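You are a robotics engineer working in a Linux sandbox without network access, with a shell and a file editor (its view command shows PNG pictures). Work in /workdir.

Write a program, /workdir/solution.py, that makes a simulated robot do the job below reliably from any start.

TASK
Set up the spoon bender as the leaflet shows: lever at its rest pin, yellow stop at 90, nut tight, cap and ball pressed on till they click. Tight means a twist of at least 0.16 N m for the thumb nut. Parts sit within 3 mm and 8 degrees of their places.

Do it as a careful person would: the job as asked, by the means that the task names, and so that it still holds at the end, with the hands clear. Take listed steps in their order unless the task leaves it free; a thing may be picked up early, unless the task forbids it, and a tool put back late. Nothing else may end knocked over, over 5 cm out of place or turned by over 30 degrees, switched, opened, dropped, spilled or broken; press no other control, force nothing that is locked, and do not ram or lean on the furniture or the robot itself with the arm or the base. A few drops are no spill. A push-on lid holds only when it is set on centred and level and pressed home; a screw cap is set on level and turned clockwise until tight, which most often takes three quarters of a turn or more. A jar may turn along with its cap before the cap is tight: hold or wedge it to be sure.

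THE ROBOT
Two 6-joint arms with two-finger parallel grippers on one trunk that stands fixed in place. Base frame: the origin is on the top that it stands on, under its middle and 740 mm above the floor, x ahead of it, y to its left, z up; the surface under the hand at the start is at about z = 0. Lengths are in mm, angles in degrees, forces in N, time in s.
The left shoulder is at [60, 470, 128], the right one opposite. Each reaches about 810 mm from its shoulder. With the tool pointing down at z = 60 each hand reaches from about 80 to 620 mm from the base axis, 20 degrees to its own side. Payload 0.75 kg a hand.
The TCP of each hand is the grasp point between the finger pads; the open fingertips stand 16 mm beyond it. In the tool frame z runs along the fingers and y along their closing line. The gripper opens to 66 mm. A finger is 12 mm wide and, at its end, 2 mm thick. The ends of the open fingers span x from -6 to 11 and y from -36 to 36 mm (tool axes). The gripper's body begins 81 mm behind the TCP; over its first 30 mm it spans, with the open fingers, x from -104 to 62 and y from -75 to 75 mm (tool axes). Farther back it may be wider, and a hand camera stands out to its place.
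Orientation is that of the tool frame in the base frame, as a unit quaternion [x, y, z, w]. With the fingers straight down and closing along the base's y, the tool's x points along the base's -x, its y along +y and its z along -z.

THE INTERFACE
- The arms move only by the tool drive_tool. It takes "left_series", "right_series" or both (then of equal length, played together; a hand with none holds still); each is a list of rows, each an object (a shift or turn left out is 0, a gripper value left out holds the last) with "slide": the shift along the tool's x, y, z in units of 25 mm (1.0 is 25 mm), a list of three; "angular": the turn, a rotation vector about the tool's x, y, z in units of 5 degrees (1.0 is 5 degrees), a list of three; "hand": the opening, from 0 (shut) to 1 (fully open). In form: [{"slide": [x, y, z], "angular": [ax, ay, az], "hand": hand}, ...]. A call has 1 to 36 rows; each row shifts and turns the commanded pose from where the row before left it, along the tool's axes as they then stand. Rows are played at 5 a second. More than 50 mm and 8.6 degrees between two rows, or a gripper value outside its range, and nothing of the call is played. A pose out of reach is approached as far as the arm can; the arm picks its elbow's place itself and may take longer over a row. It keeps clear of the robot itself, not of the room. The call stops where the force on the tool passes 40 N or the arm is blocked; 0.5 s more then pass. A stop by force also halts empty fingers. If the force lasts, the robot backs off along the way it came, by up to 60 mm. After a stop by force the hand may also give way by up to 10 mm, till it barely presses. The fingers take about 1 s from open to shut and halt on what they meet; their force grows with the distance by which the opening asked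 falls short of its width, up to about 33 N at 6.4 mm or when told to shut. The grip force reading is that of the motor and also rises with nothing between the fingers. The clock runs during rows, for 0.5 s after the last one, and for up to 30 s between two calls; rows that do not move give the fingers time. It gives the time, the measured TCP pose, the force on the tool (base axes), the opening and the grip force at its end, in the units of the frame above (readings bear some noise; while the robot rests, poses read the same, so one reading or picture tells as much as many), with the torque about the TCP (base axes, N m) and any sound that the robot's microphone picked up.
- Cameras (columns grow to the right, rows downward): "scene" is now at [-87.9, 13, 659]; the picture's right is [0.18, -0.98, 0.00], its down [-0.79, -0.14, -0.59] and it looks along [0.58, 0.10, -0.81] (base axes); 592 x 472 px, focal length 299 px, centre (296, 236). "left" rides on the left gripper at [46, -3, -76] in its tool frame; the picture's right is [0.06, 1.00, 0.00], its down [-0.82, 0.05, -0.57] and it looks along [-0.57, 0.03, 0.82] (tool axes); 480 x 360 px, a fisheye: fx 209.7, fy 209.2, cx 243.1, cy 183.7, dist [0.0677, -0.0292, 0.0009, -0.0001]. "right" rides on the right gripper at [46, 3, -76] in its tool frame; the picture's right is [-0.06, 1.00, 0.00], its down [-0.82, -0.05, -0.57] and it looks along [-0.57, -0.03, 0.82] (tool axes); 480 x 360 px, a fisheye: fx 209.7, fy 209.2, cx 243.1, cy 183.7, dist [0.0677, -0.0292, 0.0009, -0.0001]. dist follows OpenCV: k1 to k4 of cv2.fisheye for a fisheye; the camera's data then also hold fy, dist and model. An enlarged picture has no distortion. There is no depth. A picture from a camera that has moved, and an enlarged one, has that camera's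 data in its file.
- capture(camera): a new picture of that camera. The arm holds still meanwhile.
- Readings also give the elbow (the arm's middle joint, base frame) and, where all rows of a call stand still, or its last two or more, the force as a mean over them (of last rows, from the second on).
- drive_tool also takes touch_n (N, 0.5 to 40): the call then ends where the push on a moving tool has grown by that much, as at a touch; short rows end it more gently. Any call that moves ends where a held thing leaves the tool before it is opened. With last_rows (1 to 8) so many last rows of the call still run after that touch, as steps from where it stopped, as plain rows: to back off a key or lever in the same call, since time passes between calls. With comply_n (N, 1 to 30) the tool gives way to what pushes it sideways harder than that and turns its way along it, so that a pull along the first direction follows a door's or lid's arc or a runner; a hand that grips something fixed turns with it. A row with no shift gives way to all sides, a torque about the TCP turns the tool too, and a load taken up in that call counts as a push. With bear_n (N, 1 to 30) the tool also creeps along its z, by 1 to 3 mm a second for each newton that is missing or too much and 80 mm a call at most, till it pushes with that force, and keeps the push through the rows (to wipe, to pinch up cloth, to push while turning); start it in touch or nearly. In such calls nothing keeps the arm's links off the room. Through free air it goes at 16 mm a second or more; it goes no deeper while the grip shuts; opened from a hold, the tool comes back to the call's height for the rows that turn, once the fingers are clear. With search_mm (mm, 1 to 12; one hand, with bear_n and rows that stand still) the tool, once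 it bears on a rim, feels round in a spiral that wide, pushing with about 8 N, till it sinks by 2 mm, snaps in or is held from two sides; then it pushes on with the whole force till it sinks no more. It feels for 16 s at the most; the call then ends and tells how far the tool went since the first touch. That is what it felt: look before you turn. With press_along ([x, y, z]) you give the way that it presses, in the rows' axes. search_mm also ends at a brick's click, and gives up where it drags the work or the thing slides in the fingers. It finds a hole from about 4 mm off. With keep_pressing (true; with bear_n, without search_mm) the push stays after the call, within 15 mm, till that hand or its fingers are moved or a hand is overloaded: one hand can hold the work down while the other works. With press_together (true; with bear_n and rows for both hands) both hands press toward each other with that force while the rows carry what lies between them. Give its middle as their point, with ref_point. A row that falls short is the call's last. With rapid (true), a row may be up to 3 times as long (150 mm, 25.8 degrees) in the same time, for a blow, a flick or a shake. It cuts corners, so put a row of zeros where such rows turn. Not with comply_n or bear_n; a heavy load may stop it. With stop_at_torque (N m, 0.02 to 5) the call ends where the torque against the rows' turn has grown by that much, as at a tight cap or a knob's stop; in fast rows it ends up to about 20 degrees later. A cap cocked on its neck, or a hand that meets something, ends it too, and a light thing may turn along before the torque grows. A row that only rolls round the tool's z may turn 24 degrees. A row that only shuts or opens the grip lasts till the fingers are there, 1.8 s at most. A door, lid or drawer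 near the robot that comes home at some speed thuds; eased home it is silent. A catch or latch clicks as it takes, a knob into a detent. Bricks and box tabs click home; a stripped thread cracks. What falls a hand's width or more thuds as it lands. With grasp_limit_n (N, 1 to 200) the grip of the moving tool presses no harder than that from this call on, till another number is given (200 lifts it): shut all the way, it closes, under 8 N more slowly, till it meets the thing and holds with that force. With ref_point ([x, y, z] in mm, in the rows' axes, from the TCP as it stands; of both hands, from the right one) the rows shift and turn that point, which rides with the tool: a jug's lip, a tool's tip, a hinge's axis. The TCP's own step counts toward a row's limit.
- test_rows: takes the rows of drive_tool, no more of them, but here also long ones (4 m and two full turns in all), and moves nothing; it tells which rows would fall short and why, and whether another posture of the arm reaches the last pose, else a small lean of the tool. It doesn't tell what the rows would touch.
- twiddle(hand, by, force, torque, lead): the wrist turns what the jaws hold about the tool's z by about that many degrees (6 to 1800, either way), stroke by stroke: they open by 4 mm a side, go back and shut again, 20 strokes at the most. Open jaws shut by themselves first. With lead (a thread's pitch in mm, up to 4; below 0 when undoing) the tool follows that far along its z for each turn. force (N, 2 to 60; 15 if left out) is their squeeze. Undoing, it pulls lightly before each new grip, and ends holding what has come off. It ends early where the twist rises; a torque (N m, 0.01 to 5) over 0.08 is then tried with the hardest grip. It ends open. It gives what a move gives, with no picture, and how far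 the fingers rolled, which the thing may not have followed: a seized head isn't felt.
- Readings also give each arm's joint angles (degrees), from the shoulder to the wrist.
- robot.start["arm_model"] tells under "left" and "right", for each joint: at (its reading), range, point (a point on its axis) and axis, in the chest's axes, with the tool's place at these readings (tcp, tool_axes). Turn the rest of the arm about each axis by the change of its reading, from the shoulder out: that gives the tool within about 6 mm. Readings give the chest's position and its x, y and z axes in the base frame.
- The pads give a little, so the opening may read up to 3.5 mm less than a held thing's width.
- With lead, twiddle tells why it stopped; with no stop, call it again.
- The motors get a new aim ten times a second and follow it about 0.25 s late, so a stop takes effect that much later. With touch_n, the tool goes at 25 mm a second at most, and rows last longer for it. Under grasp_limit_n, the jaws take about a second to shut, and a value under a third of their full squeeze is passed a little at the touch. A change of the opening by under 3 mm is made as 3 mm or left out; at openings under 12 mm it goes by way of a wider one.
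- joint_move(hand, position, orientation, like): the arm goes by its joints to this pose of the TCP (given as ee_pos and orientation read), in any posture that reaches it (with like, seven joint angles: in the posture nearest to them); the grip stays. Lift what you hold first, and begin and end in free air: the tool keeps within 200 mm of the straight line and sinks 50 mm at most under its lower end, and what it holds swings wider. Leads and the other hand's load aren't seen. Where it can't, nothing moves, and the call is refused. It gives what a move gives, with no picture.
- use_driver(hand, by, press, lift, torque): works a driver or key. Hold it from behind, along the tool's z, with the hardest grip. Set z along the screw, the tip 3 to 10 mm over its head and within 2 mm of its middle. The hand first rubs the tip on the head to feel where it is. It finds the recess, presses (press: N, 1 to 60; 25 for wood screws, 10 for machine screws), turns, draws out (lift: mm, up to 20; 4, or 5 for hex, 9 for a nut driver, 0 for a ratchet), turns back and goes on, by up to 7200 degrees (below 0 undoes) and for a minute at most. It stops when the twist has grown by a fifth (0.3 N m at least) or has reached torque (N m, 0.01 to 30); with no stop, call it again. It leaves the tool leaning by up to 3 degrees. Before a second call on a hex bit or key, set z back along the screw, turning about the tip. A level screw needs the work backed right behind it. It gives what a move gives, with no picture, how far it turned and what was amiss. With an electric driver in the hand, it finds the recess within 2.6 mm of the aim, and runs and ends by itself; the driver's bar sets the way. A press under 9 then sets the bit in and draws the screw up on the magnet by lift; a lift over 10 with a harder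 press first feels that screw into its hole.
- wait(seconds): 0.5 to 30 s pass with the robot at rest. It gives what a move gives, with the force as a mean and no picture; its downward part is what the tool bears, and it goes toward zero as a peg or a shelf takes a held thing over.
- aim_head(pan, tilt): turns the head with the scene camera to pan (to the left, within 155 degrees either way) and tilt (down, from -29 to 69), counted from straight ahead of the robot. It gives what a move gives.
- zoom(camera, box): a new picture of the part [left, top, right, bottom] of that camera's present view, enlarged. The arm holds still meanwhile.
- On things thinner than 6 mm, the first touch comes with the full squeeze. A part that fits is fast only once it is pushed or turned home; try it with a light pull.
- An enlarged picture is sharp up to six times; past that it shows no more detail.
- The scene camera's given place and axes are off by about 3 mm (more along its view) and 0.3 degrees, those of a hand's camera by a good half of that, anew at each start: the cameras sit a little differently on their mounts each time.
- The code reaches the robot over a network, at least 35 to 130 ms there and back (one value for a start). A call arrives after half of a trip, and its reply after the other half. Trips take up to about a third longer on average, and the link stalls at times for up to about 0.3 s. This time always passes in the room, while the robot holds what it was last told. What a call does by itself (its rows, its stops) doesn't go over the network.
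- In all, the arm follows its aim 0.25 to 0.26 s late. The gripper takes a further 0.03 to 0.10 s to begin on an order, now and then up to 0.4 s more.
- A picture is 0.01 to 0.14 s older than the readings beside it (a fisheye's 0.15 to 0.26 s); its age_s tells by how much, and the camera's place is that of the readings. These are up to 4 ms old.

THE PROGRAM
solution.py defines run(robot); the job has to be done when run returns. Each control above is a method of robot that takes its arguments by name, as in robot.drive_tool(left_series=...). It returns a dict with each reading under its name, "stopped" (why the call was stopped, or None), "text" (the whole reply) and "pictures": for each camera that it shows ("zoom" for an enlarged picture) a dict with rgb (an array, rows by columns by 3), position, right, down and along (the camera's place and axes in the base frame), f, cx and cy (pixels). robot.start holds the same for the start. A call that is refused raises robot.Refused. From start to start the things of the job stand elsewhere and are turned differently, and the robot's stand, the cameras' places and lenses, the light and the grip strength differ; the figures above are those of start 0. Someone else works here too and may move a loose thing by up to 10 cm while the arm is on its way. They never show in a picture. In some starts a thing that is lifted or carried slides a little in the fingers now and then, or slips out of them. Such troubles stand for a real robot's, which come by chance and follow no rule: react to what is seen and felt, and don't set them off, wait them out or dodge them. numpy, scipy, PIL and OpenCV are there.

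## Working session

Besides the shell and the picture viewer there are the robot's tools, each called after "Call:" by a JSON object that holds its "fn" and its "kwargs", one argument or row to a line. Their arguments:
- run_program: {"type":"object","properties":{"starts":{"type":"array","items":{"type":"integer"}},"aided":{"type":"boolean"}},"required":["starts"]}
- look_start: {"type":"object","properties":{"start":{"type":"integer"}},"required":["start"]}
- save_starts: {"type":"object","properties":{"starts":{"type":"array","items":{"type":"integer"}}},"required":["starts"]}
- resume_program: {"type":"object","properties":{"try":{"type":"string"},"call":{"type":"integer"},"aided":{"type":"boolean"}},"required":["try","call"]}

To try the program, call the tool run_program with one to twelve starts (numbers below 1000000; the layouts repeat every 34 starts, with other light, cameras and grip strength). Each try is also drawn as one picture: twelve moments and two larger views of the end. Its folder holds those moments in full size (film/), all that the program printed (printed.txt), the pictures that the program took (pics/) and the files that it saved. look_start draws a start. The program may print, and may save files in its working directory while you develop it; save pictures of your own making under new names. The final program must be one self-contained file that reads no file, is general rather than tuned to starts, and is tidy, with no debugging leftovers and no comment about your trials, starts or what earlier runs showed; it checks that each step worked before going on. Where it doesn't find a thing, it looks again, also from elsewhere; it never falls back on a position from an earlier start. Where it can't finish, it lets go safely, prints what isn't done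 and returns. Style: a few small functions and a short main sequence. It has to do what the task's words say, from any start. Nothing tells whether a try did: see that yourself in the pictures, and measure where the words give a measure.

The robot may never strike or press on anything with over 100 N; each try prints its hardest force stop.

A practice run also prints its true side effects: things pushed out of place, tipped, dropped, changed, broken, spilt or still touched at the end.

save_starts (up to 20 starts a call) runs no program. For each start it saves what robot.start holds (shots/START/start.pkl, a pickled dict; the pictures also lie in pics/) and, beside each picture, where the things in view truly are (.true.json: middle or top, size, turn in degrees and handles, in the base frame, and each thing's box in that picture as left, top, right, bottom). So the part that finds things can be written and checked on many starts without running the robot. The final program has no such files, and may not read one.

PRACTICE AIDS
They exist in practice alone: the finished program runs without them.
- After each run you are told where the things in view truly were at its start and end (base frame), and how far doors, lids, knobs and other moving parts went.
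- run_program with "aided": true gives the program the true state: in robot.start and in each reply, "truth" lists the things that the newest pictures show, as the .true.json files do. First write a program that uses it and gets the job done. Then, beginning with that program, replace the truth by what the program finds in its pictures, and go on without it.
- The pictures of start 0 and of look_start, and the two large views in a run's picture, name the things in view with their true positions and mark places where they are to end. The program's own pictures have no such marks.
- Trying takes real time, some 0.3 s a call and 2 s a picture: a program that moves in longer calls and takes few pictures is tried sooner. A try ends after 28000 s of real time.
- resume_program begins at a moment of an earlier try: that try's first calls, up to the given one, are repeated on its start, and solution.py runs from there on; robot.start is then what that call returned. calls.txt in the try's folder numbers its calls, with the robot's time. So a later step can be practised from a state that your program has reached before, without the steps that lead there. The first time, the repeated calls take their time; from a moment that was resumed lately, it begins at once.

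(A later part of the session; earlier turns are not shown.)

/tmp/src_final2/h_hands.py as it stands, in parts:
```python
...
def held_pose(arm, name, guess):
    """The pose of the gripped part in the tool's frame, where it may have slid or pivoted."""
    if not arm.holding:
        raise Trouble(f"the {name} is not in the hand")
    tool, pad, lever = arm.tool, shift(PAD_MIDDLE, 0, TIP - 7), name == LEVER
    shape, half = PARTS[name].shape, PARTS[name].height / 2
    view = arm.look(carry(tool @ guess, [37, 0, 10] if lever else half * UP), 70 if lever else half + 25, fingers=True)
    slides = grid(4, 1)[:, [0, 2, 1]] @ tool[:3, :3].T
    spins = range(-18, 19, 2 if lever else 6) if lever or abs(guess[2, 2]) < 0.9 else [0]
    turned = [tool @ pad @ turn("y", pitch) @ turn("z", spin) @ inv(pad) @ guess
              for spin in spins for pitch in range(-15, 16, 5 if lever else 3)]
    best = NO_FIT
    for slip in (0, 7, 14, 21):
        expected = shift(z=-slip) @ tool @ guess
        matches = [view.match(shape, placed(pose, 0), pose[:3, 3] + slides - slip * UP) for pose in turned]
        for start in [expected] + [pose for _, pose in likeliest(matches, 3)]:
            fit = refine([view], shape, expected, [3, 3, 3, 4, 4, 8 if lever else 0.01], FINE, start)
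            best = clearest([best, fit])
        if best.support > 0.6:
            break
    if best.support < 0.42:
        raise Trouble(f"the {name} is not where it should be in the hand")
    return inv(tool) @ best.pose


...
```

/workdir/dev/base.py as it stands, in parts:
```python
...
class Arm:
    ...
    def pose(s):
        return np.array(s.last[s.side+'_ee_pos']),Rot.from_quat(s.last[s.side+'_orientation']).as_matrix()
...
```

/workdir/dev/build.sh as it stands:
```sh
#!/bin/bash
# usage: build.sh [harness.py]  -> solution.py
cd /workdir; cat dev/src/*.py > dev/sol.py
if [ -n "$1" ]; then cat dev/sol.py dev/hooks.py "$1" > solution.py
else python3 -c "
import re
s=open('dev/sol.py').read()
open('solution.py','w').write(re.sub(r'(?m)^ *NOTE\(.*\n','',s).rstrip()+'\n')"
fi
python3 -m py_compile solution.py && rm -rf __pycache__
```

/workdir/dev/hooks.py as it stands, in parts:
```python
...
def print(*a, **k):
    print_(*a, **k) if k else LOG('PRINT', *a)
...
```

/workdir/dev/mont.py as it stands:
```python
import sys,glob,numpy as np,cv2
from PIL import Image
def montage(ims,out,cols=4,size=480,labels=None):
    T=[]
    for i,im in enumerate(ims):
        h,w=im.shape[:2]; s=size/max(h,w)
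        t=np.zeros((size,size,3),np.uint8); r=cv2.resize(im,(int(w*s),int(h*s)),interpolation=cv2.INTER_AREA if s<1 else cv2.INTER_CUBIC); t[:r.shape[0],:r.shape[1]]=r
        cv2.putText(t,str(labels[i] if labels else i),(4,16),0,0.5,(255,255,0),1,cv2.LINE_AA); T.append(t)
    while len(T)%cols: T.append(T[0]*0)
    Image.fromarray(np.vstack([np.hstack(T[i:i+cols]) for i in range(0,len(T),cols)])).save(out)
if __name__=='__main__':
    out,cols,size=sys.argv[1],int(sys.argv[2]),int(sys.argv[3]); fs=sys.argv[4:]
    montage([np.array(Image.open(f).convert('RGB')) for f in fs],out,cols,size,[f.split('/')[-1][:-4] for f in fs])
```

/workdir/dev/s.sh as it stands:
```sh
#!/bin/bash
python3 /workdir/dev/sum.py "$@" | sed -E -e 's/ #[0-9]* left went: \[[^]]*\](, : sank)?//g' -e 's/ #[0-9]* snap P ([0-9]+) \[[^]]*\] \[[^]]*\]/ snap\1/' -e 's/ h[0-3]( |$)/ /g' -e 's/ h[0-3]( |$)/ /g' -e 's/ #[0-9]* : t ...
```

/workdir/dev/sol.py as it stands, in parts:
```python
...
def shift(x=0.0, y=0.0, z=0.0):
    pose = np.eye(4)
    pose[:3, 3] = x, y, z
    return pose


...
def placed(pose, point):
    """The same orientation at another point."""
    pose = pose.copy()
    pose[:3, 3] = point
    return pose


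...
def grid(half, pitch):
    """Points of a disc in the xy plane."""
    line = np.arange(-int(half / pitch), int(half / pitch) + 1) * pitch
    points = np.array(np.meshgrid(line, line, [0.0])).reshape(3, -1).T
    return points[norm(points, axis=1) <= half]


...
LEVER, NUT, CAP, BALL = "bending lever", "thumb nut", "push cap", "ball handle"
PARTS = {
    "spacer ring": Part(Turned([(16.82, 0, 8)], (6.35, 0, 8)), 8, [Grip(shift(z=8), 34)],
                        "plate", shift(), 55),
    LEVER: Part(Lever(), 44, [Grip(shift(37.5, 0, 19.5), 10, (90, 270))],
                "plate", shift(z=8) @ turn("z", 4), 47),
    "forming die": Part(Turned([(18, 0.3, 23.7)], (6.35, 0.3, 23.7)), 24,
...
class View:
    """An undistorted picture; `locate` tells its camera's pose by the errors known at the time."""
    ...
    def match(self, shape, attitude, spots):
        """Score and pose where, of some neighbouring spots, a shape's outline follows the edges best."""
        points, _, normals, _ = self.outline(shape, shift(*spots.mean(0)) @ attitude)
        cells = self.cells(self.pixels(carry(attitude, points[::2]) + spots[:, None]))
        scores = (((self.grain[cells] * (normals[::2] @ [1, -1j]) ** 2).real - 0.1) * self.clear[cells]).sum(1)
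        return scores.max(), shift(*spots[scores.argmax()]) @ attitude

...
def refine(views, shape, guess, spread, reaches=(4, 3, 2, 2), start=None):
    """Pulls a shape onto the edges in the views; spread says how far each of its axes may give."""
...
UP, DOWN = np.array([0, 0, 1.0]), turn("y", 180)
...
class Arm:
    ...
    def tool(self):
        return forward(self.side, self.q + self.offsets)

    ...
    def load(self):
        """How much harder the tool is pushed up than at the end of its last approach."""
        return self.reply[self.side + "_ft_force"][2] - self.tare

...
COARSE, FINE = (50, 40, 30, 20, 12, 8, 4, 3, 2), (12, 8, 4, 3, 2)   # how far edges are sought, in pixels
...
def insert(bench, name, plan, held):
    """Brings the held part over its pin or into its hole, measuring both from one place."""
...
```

Call:
{"fn": "run_program", "kwargs": {
  "starts": [122,123,124,125,127,132]
}}

```text
start 122: the program ran to its end; ended at 1222 s after 782 calls; force stops 0; side effects: none; picture: runs/043_start122/film.png
truly, at the start (base frame, mm): spacer ring middle [363.0, 316.0, 4.0], turned -125.0 degrees; bending lever middle [211.0, -79.0, 22.0], turned -21.0 degrees; forming die middle [76.0, 197.0, 12.0], turned -10.0 degrees; roller middle [187.0, 138.0, 12.0], turned -68.0 degrees; tall stop middle [568.0, -173.0, 29.0], turned 98.0 degrees; angle stop middle [374.0, -106.0, 25.0], turned -110.0 degrees; thumb nut middle [477.0, 385.0, 12.0], turned -125.0 degrees; push cap middle [192.0, -200.0, 8.0], turned 128.0 degrees; ball handle middle [135.0, 15.0, 15.0], turned -149.0 degrees; leaflet middle [574.0, -540.0, 133.0], turned -90.0 degrees; long tube middle [330.0, -340.0, 10.0], turned 0.0 degrees; long tube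 middle [350.0, -280.0, 10.0], turned 0.0 degrees; short tube middle [430.0, -220.0, 10.0], turned 0.0 degrees; short tube middle [310.0, -220.0, 10.0], turned 0.0 degrees; clamp bar middle [320.0, -740.0, 6.0], turned -90.0 degrees; locating stop middle [392.0, -807.0, 29.0], turned -90.0 degrees
truly, at the end (base frame, mm): spacer ring middle [275.0, 130.0, 34.0], turned 87.0 degrees; bending lever middle [275.0, 58.0, 60.0], turned -90.0 degrees; forming die middle [275.0, 130.0, 60.0], turned 77.0 degrees; roller middle [275.0, 93.0, 60.0], turned 24.0 degrees; tall stop middle [239.0, 172.0, 43.0], turned -172.0 degrees; angle stop middle [336.0, 152.0, 35.0], turned -51.0 degrees; thumb nut middle [275.0, 130.0, 85.0], turned 68.0 degrees; push cap middle [275.0, 93.0, 81.0], turned -111.0 degrees; ball handle middle [274.0, -15.0, 73.0], turned 132.0 degrees; long tube middle [330.0, -340.0, 10.0], turned 0.0 degrees; long tube middle [350.0, -280.0, 10.0], turned 0.0 degrees; short tube middle [310.0, -220.0, 10.0], turned 0.0 degrees; leaflet middle [574.0, -540.0, 133.0], turned -90.0 degrees; short tube middle [430.0, -220.0, 10.0], turned 0.0 degrees; clamp bar middle [320.0, -740.0, 6.0], turned -90.0 degrees; short stop rack middle [392.0, -117.0, 10.0], turned -106.0 degrees

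start 123: the program ran to its end; ended at 1045 s after 691 calls; force stops 0; side effects: none; picture: runs/043_start123/film.png
truly, at the start (base frame, mm): spacer ring middle [303.0, 311.0, 4.0], turned -115.0 degrees; bending lever middle [348.0, -48.0, 22.0], turned 2.0 degrees; forming die middle [275.0, 406.0, 12.0], turned -25.0 degrees; roller middle [193.0, 67.0, 12.0], turned -42.0 degrees; tall stop middle [532.0, -179.0, 29.0], turned -7.0 degrees; angle stop middle [339.0, -97.0, 21.0], turned 120.0 degrees; thumb nut middle [171.0, 258.0, 12.0], turned 0.0 degrees; push cap middle [271.0, -167.0, 8.0], turned -62.0 degrees; ball handle middle [177.0, -35.0, 15.0], turned -159.0 degrees; leaflet middle [574.0, -540.0, 133.0], turned -90.0 degrees; long tube middle [330.0, -340.0, 10.0], turned 0.0 degrees; long tube middle [350.0, -280.0, 10.0], turned 0.0 degrees; short tube middle [430.0, -220.0, 10.0], turned 0.0 degrees; short tube middle [310.0, -220.0, 10.0], turned 0.0 degrees; clamp bar middle [320.0, -740.0, 6.0], turned -90.0 degrees; locating stop middle [392.0, -807.0, 29.0], turned -90.0 degrees
truly, at the end (base frame, mm): spacer ring middle [275.0, 130.0, 34.0], turned -120.0 degrees; bending lever middle [274.0, 58.0, 60.0], turned -90.0 degrees; forming die middle [275.0, 130.0, 60.0], turned 35.0 degrees; roller middle [275.0, 93.0, 60.0], turned 46.0 degrees; tall stop middle [239.0, 172.0, 43.0], turned 52.0 degrees; angle stop middle [336.0, 152.0, 35.0], turned 59.0 degrees; thumb nut middle [275.0, 130.0, 85.0], turned -29.0 degrees; push cap middle [275.0, 93.0, 81.0], turned 149.0 degrees; ball handle middle [274.0, -15.0, 73.0], turned 81.0 degrees; long tube middle [330.0, -340.0, 10.0], turned 0.0 degrees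; long tube middle [350.0, -280.0, 10.0], turned 0.0 degrees; short tube middle [310.0, -220.0, 10.0], turned 0.0 degrees; leaflet middle [574.0, -540.0, 133.0], turned -90.0 degrees; short tube middle [430.0, -220.0, 10.0], turned 0.0 degrees; clamp bar middle [320.0, -740.0, 6.0], turned -90.0 degrees; short stop rack middle [410.0, -140.0, 10.0], turned -90.0 degrees

start 124: the program ran to its end; ended at 1037 s after 659 calls; force stops 0; side effects: none; picture: runs/043_start124/film.png
truly, at the start (base frame, mm): spacer ring middle [219.0, 467.0, 4.0], turned 14.0 degrees; bending lever middle [295.0, -10.0, 22.0], turned -1.0 degrees; forming die middle [393.0, 401.0, 12.0], turned 77.0 degrees; roller middle [414.0, 332.0, 12.0], turned 97.0 degrees; tall stop middle [498.0, -61.0, 33.0], turned -57.0 degrees; angle stop middle [300.0, -89.0, 21.0], turned -12.0 degrees; thumb nut middle [156.0, 319.0, 12.0], turned -94.0 degrees; push cap middle [266.0, -126.0, 8.0], turned 18.0 degrees; ball handle middle [191.0, 76.0, 15.0], turned -162.0 degrees; leaflet middle [624.0, -490.0, 133.0], turned -90.0 degrees; long tube middle [380.0, -290.0, 10.0], turned 0.0 degrees; clamp bar middle [370.0, -690.0, 6.0], turned -90.0 degrees; long tube middle [400.0, -230.0, 10.0], turned 0.0 degrees; locating stop middle [442.0, -757.0, 29.0], turned -90.0 degrees; locating stop middle [498.0, -757.0, 29.0], turned -90.0 degrees; short tube middle [360.0, -170.0, 10.0], turned 0.0 degrees
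truly, at the end (base frame, mm): spacer ring middle [325.0, 180.0, 34.0], turned -45.0 degrees; bending lever middle [325.0, 108.0, 60.0], turned -90.0 degrees; forming die middle [325.0, 180.0, 60.0], turned -74.0 degrees; roller middle [324.0, 143.0, 60.0], turned 100.0 degrees; tall stop middle [289.0, 222.0, 43.0], turned 32.0 degrees; angle stop middle [386.0, 202.0, 35.0], turned 105.0 degrees; thumb nut middle [325.0, 180.0, 85.0], turned -116.0 degrees; push cap middle [325.0, 143.0, 81.0], turned 170.0 degrees; ball handle middle [325.0, 35.0, 73.0], turned 52.0 degrees; long tube middle [380.0, -290.0, 10.0], turned 0.0 degrees; long tube middle [400.0, -230.0, 10.0], turned 0.0 degrees; clamp bar middle [370.0, -690.0, 6.0], turned -90.0 degrees; short tube middle [360.0, -170.0, 10.0], turned 0.0 degrees; leaflet middle [624.0, -490.0, 133.0], turned -90.0 degrees; short tube middle [480.0, -170.0, 10.0], turned 0.0 degrees; locating stop middle [442.0, -757.0, 29.0], turned -90.0 degrees

start 125: the program ran to its end; ended at 1125 s after 696 calls; force stops 0; side effects: none; picture: runs/043_start125/film.png
truly, at the start (base frame, mm): spacer ring middle [393.0, 224.0, 4.0], turned -165.0 degrees; bending lever middle [261.0, -101.0, 22.0], turned -31.0 degrees; forming die middle [265.0, 404.0, 12.0], turned 21.0 degrees; roller middle [367.0, 341.0, 12.0], turned -130.0 degrees; tall stop middle [394.0, -86.0, 29.0], turned 156.0 degrees; angle stop middle [441.0, -154.0, 25.0], turned -90.0 degrees; thumb nut middle [256.0, 310.0, 12.0], turned 142.0 degrees; push cap middle [141.0, -154.0, 8.0], turned 59.0 degrees; ball handle middle [154.0, 102.0, 15.0], turned -77.0 degrees; leaflet middle [574.0, -540.0, 133.0], turned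 -90.0 degrees; long tube middle [330.0, -340.0, 10.0], turned 0.0 degrees; long tube middle [350.0, -280.0, 10.0], turned 0.0 degrees; short tube middle [430.0, -220.0, 10.0], turned 0.0 degrees; short tube middle [310.0, -220.0, 10.0], turned 0.0 degrees; clamp bar middle [320.0, -740.0, 6.0], turned -90.0 degrees; locating stop middle [392.0, -807.0, 29.0], turned -90.0 degrees
truly, at the end (base frame, mm): spacer ring middle [275.0, 130.0, 34.0], turned 16.0 degrees; bending lever middle [275.0, 58.0, 60.0], turned -90.0 degrees; forming die middle [275.0, 130.0, 60.0], turned 81.0 degrees; roller middle [275.0, 93.0, 60.0], turned -131.0 degrees; tall stop middle [239.0, 172.0, 43.0], turned -25.0 degrees; angle stop middle [336.0, 152.0, 35.0], turned -151.0 degrees; thumb nut middle [275.0, 130.0, 85.0], turned -156.0 degrees; push cap middle [275.0, 93.0, 81.0], turned 30.0 degrees; ball handle middle [276.0, -15.0, 73.0], turned 90.0 degrees; long tube middle [330.0, -340.0, 10.0], turned 0.0 degrees; long tube middle [350.0, -280.0, 10.0], turned 0.0 degrees; short tube middle [310.0, -220.0, 10.0], turned 0.0 degrees; leaflet middle [574.0, -540.0, 133.0], turned -90.0 degrees; short tube middle [430.0, -220.0, 10.0], turned 0.0 degrees; clamp bar middle [320.0, -740.0, 6.0], turned -90.0 degrees; short stop rack middle [463.0, -156.0, 10.0], turned -88.0 degrees

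start 127: the program ran to its end; ended at 1568 s after 940 calls; force stops 0; side effects: none; picture: runs/043_start127/film.png
truly, at the start (base frame, mm): spacer ring middle [172.0, 239.0, 4.0], turned -164.0 degrees; bending lever middle [325.0, -68.0, 22.0], turned 1.0 degrees; forming die middle [372.0, 289.0, 12.0], turned -117.0 degrees; roller middle [397.0, 433.0, 12.0], turned -116.0 degrees; tall stop middle [457.0, -156.0, 33.0], turned -93.0 degrees; angle stop middle [342.0, -169.0, 21.0], turned -128.0 degrees; thumb nut middle [300.0, 288.0, 12.0], turned 92.0 degrees; push cap middle [73.0, -39.0, 8.0], turned -97.0 degrees; ball handle middle [106.0, 92.0, 15.0], turned 129.0 degrees; leaflet middle [574.0, -540.0, 133.0], turned -90.0 degrees; long tube middle [330.0, -340.0, 10.0], turned 0.0 degrees; long tube middle [350.0, -280.0, 10.0], turned 0.0 degrees; short tube middle [430.0, -220.0, 10.0], turned 0.0 degrees; short tube middle [310.0, -220.0, 10.0], turned 0.0 degrees; clamp bar middle [320.0, -740.0, 6.0], turned -90.0 degrees; leaflet middle [562.0, 110.0, 133.0], turned -90.0 degrees
truly, at the end (base frame, mm): spacer ring middle [275.0, 130.0, 34.0], turned 165.0 degrees; bending lever middle [275.0, 58.0, 60.0], turned -90.0 degrees; forming die middle [275.0, 130.0, 60.0], turned -24.0 degrees; roller middle [275.0, 93.0, 60.0], turned 102.0 degrees; tall stop middle [239.0, 172.0, 43.0], turned 176.0 degrees; angle stop middle [336.0, 152.0, 35.0], turned -2.0 degrees; thumb nut middle [275.0, 130.0, 85.0], turned -47.0 degrees; push cap middle [275.0, 93.0, 81.0], turned 114.0 degrees; ball handle middle [274.0, -15.0, 73.0], turned 74.0 degrees; long tube middle [330.0, -340.0, 10.0], turned 0.0 degrees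; long tube middle [350.0, -280.0, 10.0], turned 0.0 degrees; short tube middle [310.0, -220.0, 10.0], turned 0.0 degrees; leaflet middle [574.0, -540.0, 133.0], turned -90.0 degrees; short tube middle [430.0, -220.0, 10.0], turned 0.0 degrees; clamp bar middle [320.0, -740.0, 6.0], turned -90.0 degrees; short stop rack middle [427.0, -156.0, 10.0], turned -95.0 degrees

start 132: the program ran to its end; ended at 1313 s after 813 calls; force stops 0; side effects: none; picture: runs/043_start132/film.png
truly, at the start (base frame, mm): spacer ring middle [229.0, 140.0, 4.0], turned -36.0 degrees; bending lever middle [357.0, -60.0, 22.0], turned 9.0 degrees; forming die middle [438.0, 112.0, 12.0], turned -5.0 degrees; roller middle [494.0, 150.0, 12.0], turned -6.0 degrees; tall stop middle [472.0, -128.0, 33.0], turned -89.0 degrees; angle stop middle [355.0, -165.0, 21.0], turned 0.0 degrees; thumb nut middle [367.0, 301.0, 12.0], turned -161.0 degrees; push cap middle [250.0, -161.0, 8.0], turned -81.0 degrees; ball handle middle [195.0, 45.0, 15.0], turned 180.0 degrees; short stop rack middle [447.0, -129.0, 10.0], turned -89.0 degrees; short tube middle [360.0, -220.0, 10.0], turned 0.0 degrees; short tube middle [480.0, -220.0, 10.0], turned 0.0 degrees; long tube middle [400.0, -280.0, 10.0], turned 0.0 degrees; leaflet middle [624.0, 119.0, 133.0], turned -89.0 degrees; long tube middle [380.0, -340.0, 10.0], turned 0.0 degrees
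truly, at the end (base frame, mm): spacer ring middle [325.0, 130.0, 34.0], turned 24.0 degrees; bending lever middle [324.0, 58.0, 60.0], turned -91.0 degrees; forming die middle [325.0, 130.0, 60.0], turned 83.0 degrees; roller middle [325.0, 93.0, 60.0], turned -96.0 degrees; tall stop middle [289.0, 172.0, 43.0], turned -90.0 degrees; angle stop middle [386.0, 152.0, 35.0], turned 123.0 degrees; thumb nut middle [325.0, 130.0, 85.0], turned 113.0 degrees; push cap middle [325.0, 93.0, 81.0], turned 154.0 degrees; ball handle middle [324.0, -15.0, 73.0], turned 115.0 degrees; long tube middle [380.0, -340.0, 10.0], turned 0.0 degrees; long tube middle [400.0, -280.0, 10.0], turned 0.0 degrees; short tube middle [360.0, -220.0, 10.0], turned 0.0 degrees; short tube middle [480.0, -220.0, 10.0], turned 0.0 degrees; leaflet middle [624.0, -540.0, 133.0], turned -90.0 degrees; clamp bar middle [370.0, -740.0, 6.0], turned -90.0 degrees; short stop rack middle [445.0, -131.0, 10.0], turned -93.0 degrees
```

```bash
cd /workdir && cp dev/final2.py solution.py; cat /tmp/reg.txt | tail -22 | cut -c1-120; grep -H "PRINT" runs/043_*/log.txt | cut -c10-; grep -h "tight" runs/043_start12[24]/log.txt | cut -c1-70
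```

```text
start24/0    stop   ..0.84 ..0.79 ..0.63 ..0.59 
start24/1    stop   ..0.55 ..0.69 ..0.73 x.0.56 
start24/3    roller ..0.91 ..0.98 ..0.91 ..0.94 
start24/4    stop   ..0.74 ..0.61 ..0.75 ..0.60 
start35/0    stop   ..0.78 ..0.80 ..0.85 ..0.80 
start35/1    stop   ..0.83 ..0.74 ..0.76 ..0.74 
start35/2    die    ..0.76 ..0.79 ..0.77 ..0.81 
start35/3    roller ..0.84 ..0.90 ..0.90 x.0.91 
start35/4    stop   ..0.83 ..0.79 ..0.60 ..0.78 
start41/0    stop   T.0.71 x.0.71 ..0.77 ..0.82 
start41/1    stop   ..0.81 ..0.83 ..0.74 ..0.78 
start41/2    die    ..0.82 ..0.83 ..0.76 ..0.83 
start41/3    roller x.0.83 ..0.93 ..0.89 ..0.90 
start41/4    stop   x.0.76 ..0.82 T.0.79 ..0.72 
start49/0    stop   ..0.76 ..0.69 ..0.69 ..0.66 
start58/1    stop   ee0.77 ee0.74 ee0.77 ee0.81 
start58/2    die    ..0.83 ..0.79 ..0.79 ..0.62 
start58/3    roller ..0.72 ..0.93 ..0.80 T.0.73 
start92/2    die    x.0.70 x.0.58 ..0.97 ..0.89 
start92/3    roller ..0.74 ..0.68 ..0.96 ..0.96 
{'up': '66/80', 'true': '76/80'}
start122/log.txt:PRINT the grip missed the push cap
start122/log.txt:PRINT The spoon bender is set up.
start123/log.txt:PRINT The spoon bender is set up.
start124/log.txt:PRINT The spoon bender is set up.
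start125/log.txt:PRINT The spoon bender is set up.
start127/log.txt:PRINT the grip missed the forming die
start127/log.txt:PRINT the part slipped out of the fingers
start127/log.txt:PRINT the part slipped out of the fingers
start127/log.txt:PRINT the part slipped out of the fingers
start127/log.txt:PRINT the part slipped out of the fingers
start127/log.txt:PRINT The spoon bender is set up.
start132/log.txt:PRINT the push cap is not where it should be in the hand
start132/log.txt:PRINT The spoon bender is set up.
  tight -142.9 -0.0 0.02 0.05 30.7
  tight -140.1 -0.3 0.02 0.17 30.4
  tight -138.2 0.3 0.02 0.33 30.4
  tight -142.3 0.5 0.04 0.31 31.3
  tight -139.2 -0.1 0.04 0.17 31.2
  tight -137.0 0.2 0.04 0.24 31.1
  tight -134.2 -0.1 0.04 0.09 30.9
  tight -131.9 0.1 0.04 0.16 30.8
  tight -129.6 0.3 0.04 0.26 30.7
  tight -127.7 0.9 0.04 0.37 30.7
```

```bash
cd /workdir && grep -n -B9 -A3 "grip missed" runs/043_start122/log.txt | cut -c1-190; echo; grep -n -B6 -A2 "grip missed" runs/043_start127/log.txt | cut -c1-190; echo; grep -n -B12 -A8 "not where it should" runs/043_start132/log.txt | cut -c1-190
```

```text
86-== push cap 0 t 590.4
87-  close v58 sup 0.80
88-  moved [-0.1   6.09 -1.5 ] [-0.01 -0.02  0.  ] 
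89- take right w 18 slant 0 tilt 0 to [165. -50.   0.] 0
90-  held v59 sup 0.89 [ 2.76 -0.89 20.18] [-0.69  0.83 -0.57 -0.15 -0.49  0.  ] w 16.8
91-  held v60 sup 0.87 [ 2.68 -0.42 20.26] [-0.08 -0.47 -0.07 -0.01  0.   -0.  ] w 16.8
92-  close v61 sup 0.95
93-  moved [-5.95 -5.92 -0.98] [-0.02 -0.   -0.  ] 
94- take left w 18 slant 0 tilt 0 to [268.71  92.77  72.93] 0
95:PRINT the grip missed the push cap
96-state 435 push cap
97-== push cap 1 t 683.9
98-  lever 0.03 v63 sup 0.92

26-  lever -0.21 v32 sup 0.94
27-state 165 forming die
28-== forming die 0 t 246.1
29-  close v33 sup 0.62
30-  moved [-0.05 -1.13 -1.25] [ 0.08 -0.11 -0.  ] 
31- take left w 36 slant 0 tilt 0 to [274.67 129.45  48.  ] 0
32:PRINT the grip missed the forming die
33-state 187 forming die
34-== forming die 1 t 284.0

85-  held v59 sup 0.86 [ 4.6   0.53 20.48] [ 0.33 -0.49 -0.53 -0.04  0.11  0.  ] w 24.8
86-  entry [-1.03  1.68 34.4 ] [-0.31 -0.16  0.2 ]
87-  stuck [0.45 0.42 0.27] [0.7, -0.6, 8.9] 24.8
88-  lever -0.36 v61 sup 0.94
89-  close v60 sup 0.80
90-  seat [-0.62  0.09  0.69 -0.01 -0.02  0.  ]
91-state 424 push cap
92-== push cap 0 t 694.0
93-  close v62 sup 0.92
94-  moved [ 1.46  6.7  -2.44] [-0.   -0.05 -0.  ] 
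95- take right w 18 slant 0 tilt 0 to [165. -50.   0.] 0
96-  held? v63 sup 0.20 16.9
97:PRINT the push cap is not where it should be in the hand
98-state 469 push cap
99-== push cap 1 t 724.8
100-  lever -0.28 v65 sup 0.94
101-  close v64 sup 0.35
102-  seat [ 1.53 -3.76  3.45 -0.   -0.   -0.  ]
103-survey {'handle': (192, 68, 11, 81), 'cap': (168, -58, 0, 0), 'angle': (356, -167, -1, 0), 'stop': (478, -132, -1, 0)} 15143
104-  close v68 sup 0.94
105-  moved [0.01 0.2  1.07] [-0.    0.02 -0.  ] 
```

```bash
cd /workdir && cat dev/dr.py | head -12; python3 dev/dr.py 043_start122 405 436 | cut -c1-170 | tail -22; echo; python3 dev/dr.py 043_start127 165 188 | cut -c1-170 | tail -12; r=runs/043_start132; python3 dev/mont.py view/m.png 4 380 runs/043_start122/v061*.jpg $(ls runs/043_start122/v0{66,67,68}*.jpg 2>/dev/null | head -1) runs/043_start127/v033*.jpg $(ls runs/043_start127/v03[6-9]*close*.jpg | head -1) $r/v062*.jpg $r/v063*.jpg /tmp/cap/start58_1_0_true.png /tmp/cap/start58_1_2_true.png
```

```text
"""python3 dev/dr.py RUN n0 n1 [x,y,z]: the drives of a run"""
import sys; sys.path.insert(0,'/workdir/dev')
from stiff import *
D=pickle.load(open('/workdir/runs/%s/drives.pkl'%sys.argv[1],'rb')); p=eval(sys.argv[4]) if len(sys.argv)>4 else [0,0,0]
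for d in D:
    if not int(sys.argv[2])<=d['n']<=int(sys.argv[3]): continue
    T=forward(d['side'],d['q']+d['off'])
    print(d['n'],d['side'][0],carry(T,p).round(1),T[:2,2].round(2),d['F'],d['w'],*(['q',d['q'].round()] if len(sys.argv)>5 else []),'STOP' if d['stop'] else '',d['heard'] or '')
414 r [ 143.2 -126.6  203.7] [0.   0.02] [1.7, 4.8, 1.7] 29.0  
415 r [ 309.  -434.5  243.4] [ 0.01 -0.  ] [1.5, 1.3, 1.0] 29.0  
416 l [304.1 436.4 239.9] [-0.01 -0.01] [-1.0, 0.2, -1.2] 65.5  
417 l [164.1 -56.6  79.8] [ 0.02 -0.01] [-0.3, -0.5, 1.1] 65.5  
419 l [163.7 -55.4  78.2] [ 0.01 -0.01] [0.1, -0.8, 0.2] 28.7  
420 l [145.3 -51.5  74.1] [0.   0.02] [1.0, -7.5, -1.7] 28.7  
421 l [148.6 -53.1  65.1] [0. 0.] [0.3, -9.4, -1.0] 28.7  
422 l [154.5 -55.4  63.2] [ 0.   -0.02] [0.8, -3.9, 2.4] 28.7  
423 l [156.7 -53.8  48.8] [ 0.   -0.03] [0.2, -1.9, 2.2] 28.7  
424 l [161.2 -52.6  39.1] [ 0.   -0.03] [0.0, -1.4, 1.5] 28.7  
425 l [161.1 -53.   35.2] [ 0.   -0.03] [0.3, -1.3, 1.8] 28.7  
426 l [161.2 -53.   26.2] [ 0.   -0.03] [0.5, -1.0, 2.4] 28.7  
427 l [161.3 -54.3  18.1] [ 0.   -0.03] [0.2, -2.1, 5.2] 28.4  
428 l [161.  -55.8  18.5] [-0.   -0.03] [1.1, -1.2, 1.3] 28.7  
429 l [160.  -57.2  18. ] [-0.   -0.04] [1.8, -4.6, 0.2] 0.0  
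430 l [162.3 -57.4  18.6] [ 0.   -0.04] [1.4, -2.4, -0.3] 29.0  
431 l [161.4 -53.3  66.3] [-0.   -0.02] [-0.1, 0.4, -3.1] 29.0  
432 l [129.1 124.5 208.6] [ 0.01 -0.03] [1.5, -5.6, 2.5] 29.0  
433 l [311.6 436.  242. ] [ 0.01 -0.01] [3.7, -1.9, 2.3] 29.0  
434 l [310.9 436.3 241.6] [ 0.   -0.01] [3.0, -1.0, 1.4] 66.1  
435 r [ 308.2 -435.7  242.9] [ 0. -0.] [0.7, 0.3, 0.0] 65.8  
436 l [269.   89.8 160.1] [ 0.01 -0.01] [0.7, -0.1, 1.0] 66.1  

177 l [369.9 286.1  30.3] [ 0. -0.] [-0.2, 0.1, 2.5] 46.9  
178 l [369.5 286.4  24.1] [ 0. -0.] [0.9, -0.5, 1.7] 46.9  
179 l [369.7 286.5  18.4] [ 0. -0.] [0.7, -1.1, 2.7] 46.9  
180 l [369.3 286.9  17.9] [-0. -0.] [-2.4, 1.3, 0.0] 46.9  
181 l [369.6 286.7  17.9] [ 0. -0.] [-1.0, -0.1, 1.7] 0.0  
182 l [369.6 286.8  17.9] [ 0. -0.] [-2.0, 2.2, 0.5] 47.1  
183 l [367.5 287.4  72.8] [-0.02  0.01] [0.3, 0.6, -3.4] 47.1  
184 l [360.5 293.  199.9] [ 0. -0.] [-0.8, 0.0, -2.5] 47.1  
185 l [312.9 432.2 247.8] [ 0.02 -0.  ] [4.5, -1.5, 2.2] 47.1  
186 l [312.2 432.9 247.4] [ 0.02 -0.  ] [3.8, -0.4, 3.0] 65.9  
187 r [ 310.8 -437.5  237.4] [-0.   -0.01] [0.0, 0.6, 0.7] 65.9  
188 l [278.2 128.7 132.7] [-0.   -0.01] [0.0, -1.1, 2.1] 65.9  
```

View /workdir/view/m.png

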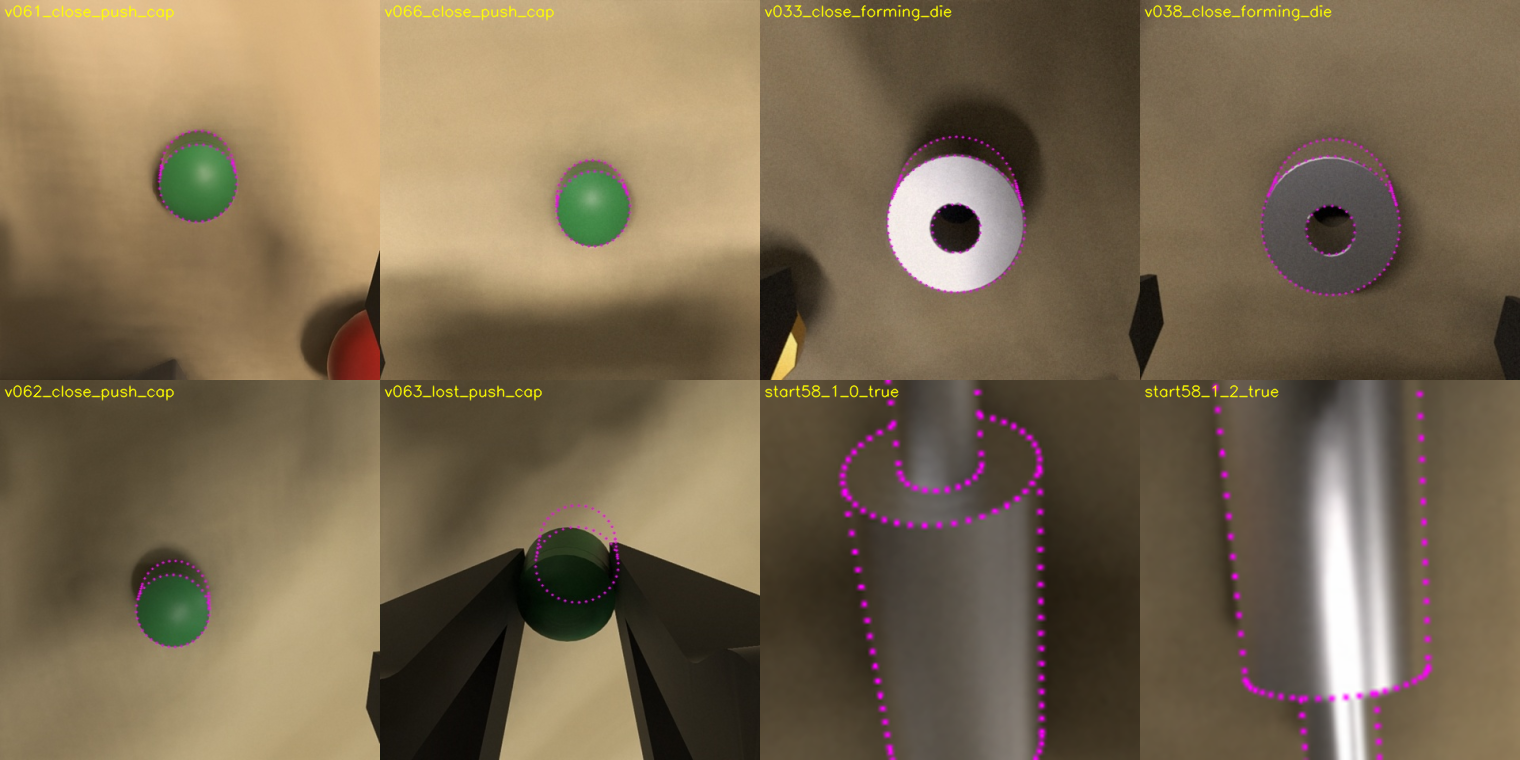

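```bash
cd /workdir && grep -A8 "grip missed" runs/043_start122/log.txt runs/043_start127/log.txt | grep survey | cut -c1-250; python3 - <<'EOF'
import glob,re,collections,numpy as np
S=collections.defaultdict(list)
for f in glob.glob('/workdir/runs/0[34]*/log.txt'):
    name=None
    for l in open(f):
        m=re.match(r'== (.*) \d+ t',l)
        if m: name=m[1]
        m=re.match(r'  held v(\d+) sup ([\d.]+)',l)
        if m and name: S[name].append(float(m[2]))
        if l.startswith('  held?') and name and float(l.split()[-1])>4: print(f.split('/')[-2],name,l.strip())
for k,v in S.items(): print(k,len(v),np.percentile(v,[0,2,10,50]).round(2))
EOF
cat > /tmp/h.py <<'EOF'
import sys; sys.path.insert(0,'/workdir/dev')
from plantest import *
import plantest as P
np.set_printoptions(suppress=True,precision=2)
d=pickle.load(open('/workdir/runs/043_start132/v063.pkl','rb')); v=View(d['picture'],lambda:d['pose'],100)
print(d['picture']['rgb'][300:330,230:260].mean((0,1)), d['picture']['rgb'][330:350,160:180].mean((0,1)))
res=[]
for dz in range(10,30,2):
    g=shift(z=dz)@d['fit']
    sc,p=v.match(PARTS[CAP].shape,placed(g,0),grid(6,.5)+g[:3,3]); f=refine([v],PARTS[CAP].shape,p,[3,3,3,4,4,.01],FINE)
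    print(dz,round(sc,1),f.support.round(2),f.pose[:3,3]-d['fit'][:3,3],f.pose[:3,2])
EOF
python3 /tmp/h.py
```

```text
runs/043_start122/log.txt-survey {'handle': (113, 32, 11, 80), 'cap': (87, -80, 0, 0), 'angle': (372, -106, -1, 0), 'stop': (564, -172, -1, 0)} 15793
runs/043_start127/log.txt-survey {'handle': (81, 86, 11, 81), 'cap': (74, -40, 0, 0), 'angle': (344, -169, -1, 0), 'nut': (299, 288, 0, 0), 'roller': (395, 433, 0, 0), 'die': (357, 359, 0, 0), 'stop': (463, -157, -1, 0)} 14620
043_start132 push cap held? v63 sup 0.20 16.9
spacer ring 72 [0.65 0.67 0.72 0.78]
bending lever 76 [0.61 0.62 0.7  0.78]
forming die 80 [0.61 0.64 0.72 0.8 ]
thumb nut 88 [0.52 0.53 0.57 0.64]
roller 75 [0.53 0.74 0.76 0.83]
push cap 106 [0.71 0.74 0.78 0.86]
ball handle 134 [0.74 0.75 0.79 0.87]
angle stop 123 [0.52 0.57 0.68 0.77]
tall stop 121 [0.68 0.71 0.74 0.81]
[32.49 47.31 27.03] [61.12 53.95 39.6 ]
10 10.0 0.56 [ 0.82  2.23 10.59] [-0.02  0.05  1.  ]
12 11.2 0.53 [ 1.71  1.49 14.17] [-0.02  0.02  1.  ]
14 12.6 0.94 [ 2.58 -0.23 19.27] [0.   0.02 1.  ]
16 13.6 0.95 [ 2.59 -0.25 19.3 ] [0.   0.02 1.  ]
18 14.3 0.95 [ 2.6  -0.26 19.33] [0.   0.02 1.  ]
20 14.0 0.95 [ 2.61 -0.27 19.35] [0.   0.02 1.  ]
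22 13.5 0.94 [ 2.62 -0.28 19.39] [0.   0.02 1.  ]
24 11.9 0.94 [ 2.62 -0.29 19.41] [0.   0.02 1.  ]
26 10.1 0.52 [ 3.61 -2.25 25.01] [0.03 0.02 1.  ]
28 7.7 0.46 [ 3.88 -2.57 26.38] [0.03 0.   1.  ]
```

```bash
cd /workdir && python3 - <<'EOF'
import sys; sys.path.insert(0,'dev'); from ed import *
sub('h_hands.py','''    slides = grid(4, 1)[:, [0, 2, 1]] @ tool[:3, :3].T
''','''    slides = np.vstack([grid(4, 1) + aside * UP for aside in range(-2, 3)])[:, [0, 2, 1]] @ tool[:3, :3].T
''')
EOF
grep "^cal" runs/043_start132/log.txt | cut -c1-260; dev/s.sh 043 | grep -A22 start127 | cut -c1-200; dev/build.sh dev/none.py
```

```text
cal [ 0.16 -0.27  0.2  -0.89 -1.29 -0.91 -0.78 -0.25  1.29  0.04 -0.07 -0.05] [-0.3   0.42 -0.58  0.77  0.22  2.95  2.25 -0.92  1.1   0.29 -0.18 -0.02] [ 0.76 -0.5  -5.15 -0.18 -0.15 -0.13  0.05 -4.72  0.25] [326.92 128.41] -90.12046291070696
##### 043_start127
ring 0: l S0.8 z1.3
lever 0: <l 5/5> S-1.8 z0.2 L2.53 L-0.21
die 0: l !!grip missed forming die
die 1: c(v34 0.38) z0.3 V[(die,(357,359,0,0))] l S0.3 z0.5
nut 0: l S9.1|86|||||||272 T(-142.7,0.03,0.33) z0.2 L-0.25
roller 0: l L-0.20 S0.2 L-0.30 z1.1
cap 0: <r 15/15> l L-0.24 S1.1 L-0.29 z1.3 snap18 L-0.29 z0.1
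handle 0: <l 45/36> l h4 L-0.12 S1.8 L-0.17 z2.3 snap18 L-0.15 z1.1 L-0.16
stop 0: r #596 thud, : DROP !!part slipped out of fingers
stop 1: c(v89 0.31) z4.1~3 V[(stop,(463,-157,-1,0))] <r 40/40> #661 : DROP !!part slipped out of fingers
stop 2: V[(stop,(463,-157,-1,0))] c(v124 0.59) <r 40/40> h3(0.58) #724 thud, : DROP !!part slipped out of fingers
stop 3: c(v126 0.26) z7.6~2 V[(stop,(463,-157,-1,0))] <r 50/30> h4r5 #795 : DROP !!part slipped out of fingers
stop 4: V[(angle,(166,-41,-1,0))] l S-0.9 z0.5
stop 0: r l S-0.1 z0.8 L-0.17 !!The spoon bender is set up.
##### 043_start132
ring 0: l S43.3 S0.6 z-0.0
lever 0: <l 10/10> S-0.4 z0.4 L1.76 L1.20 L1.34 L0.79 L-0.19
die 0: c(v39 0.59) l S0.5 z0.6
nut 0: l h1(0.57) S9.4|81||||||||28 T(-136.5,0.09,0.41) z0.6 L-0.22
roller 0: l h4 L-0.29 S0.3 L-0.36 z0.7
cap 0: r !!push cap is not where it should be in hand
cap 1: L-0.28 c(v64 0.35) z3.5~4 V[(cap,(168,-58,0,0))] l L-0.32 S8.5 S0.9 L-0.89 z1.3 snap18 L-0.89 z0.2
```

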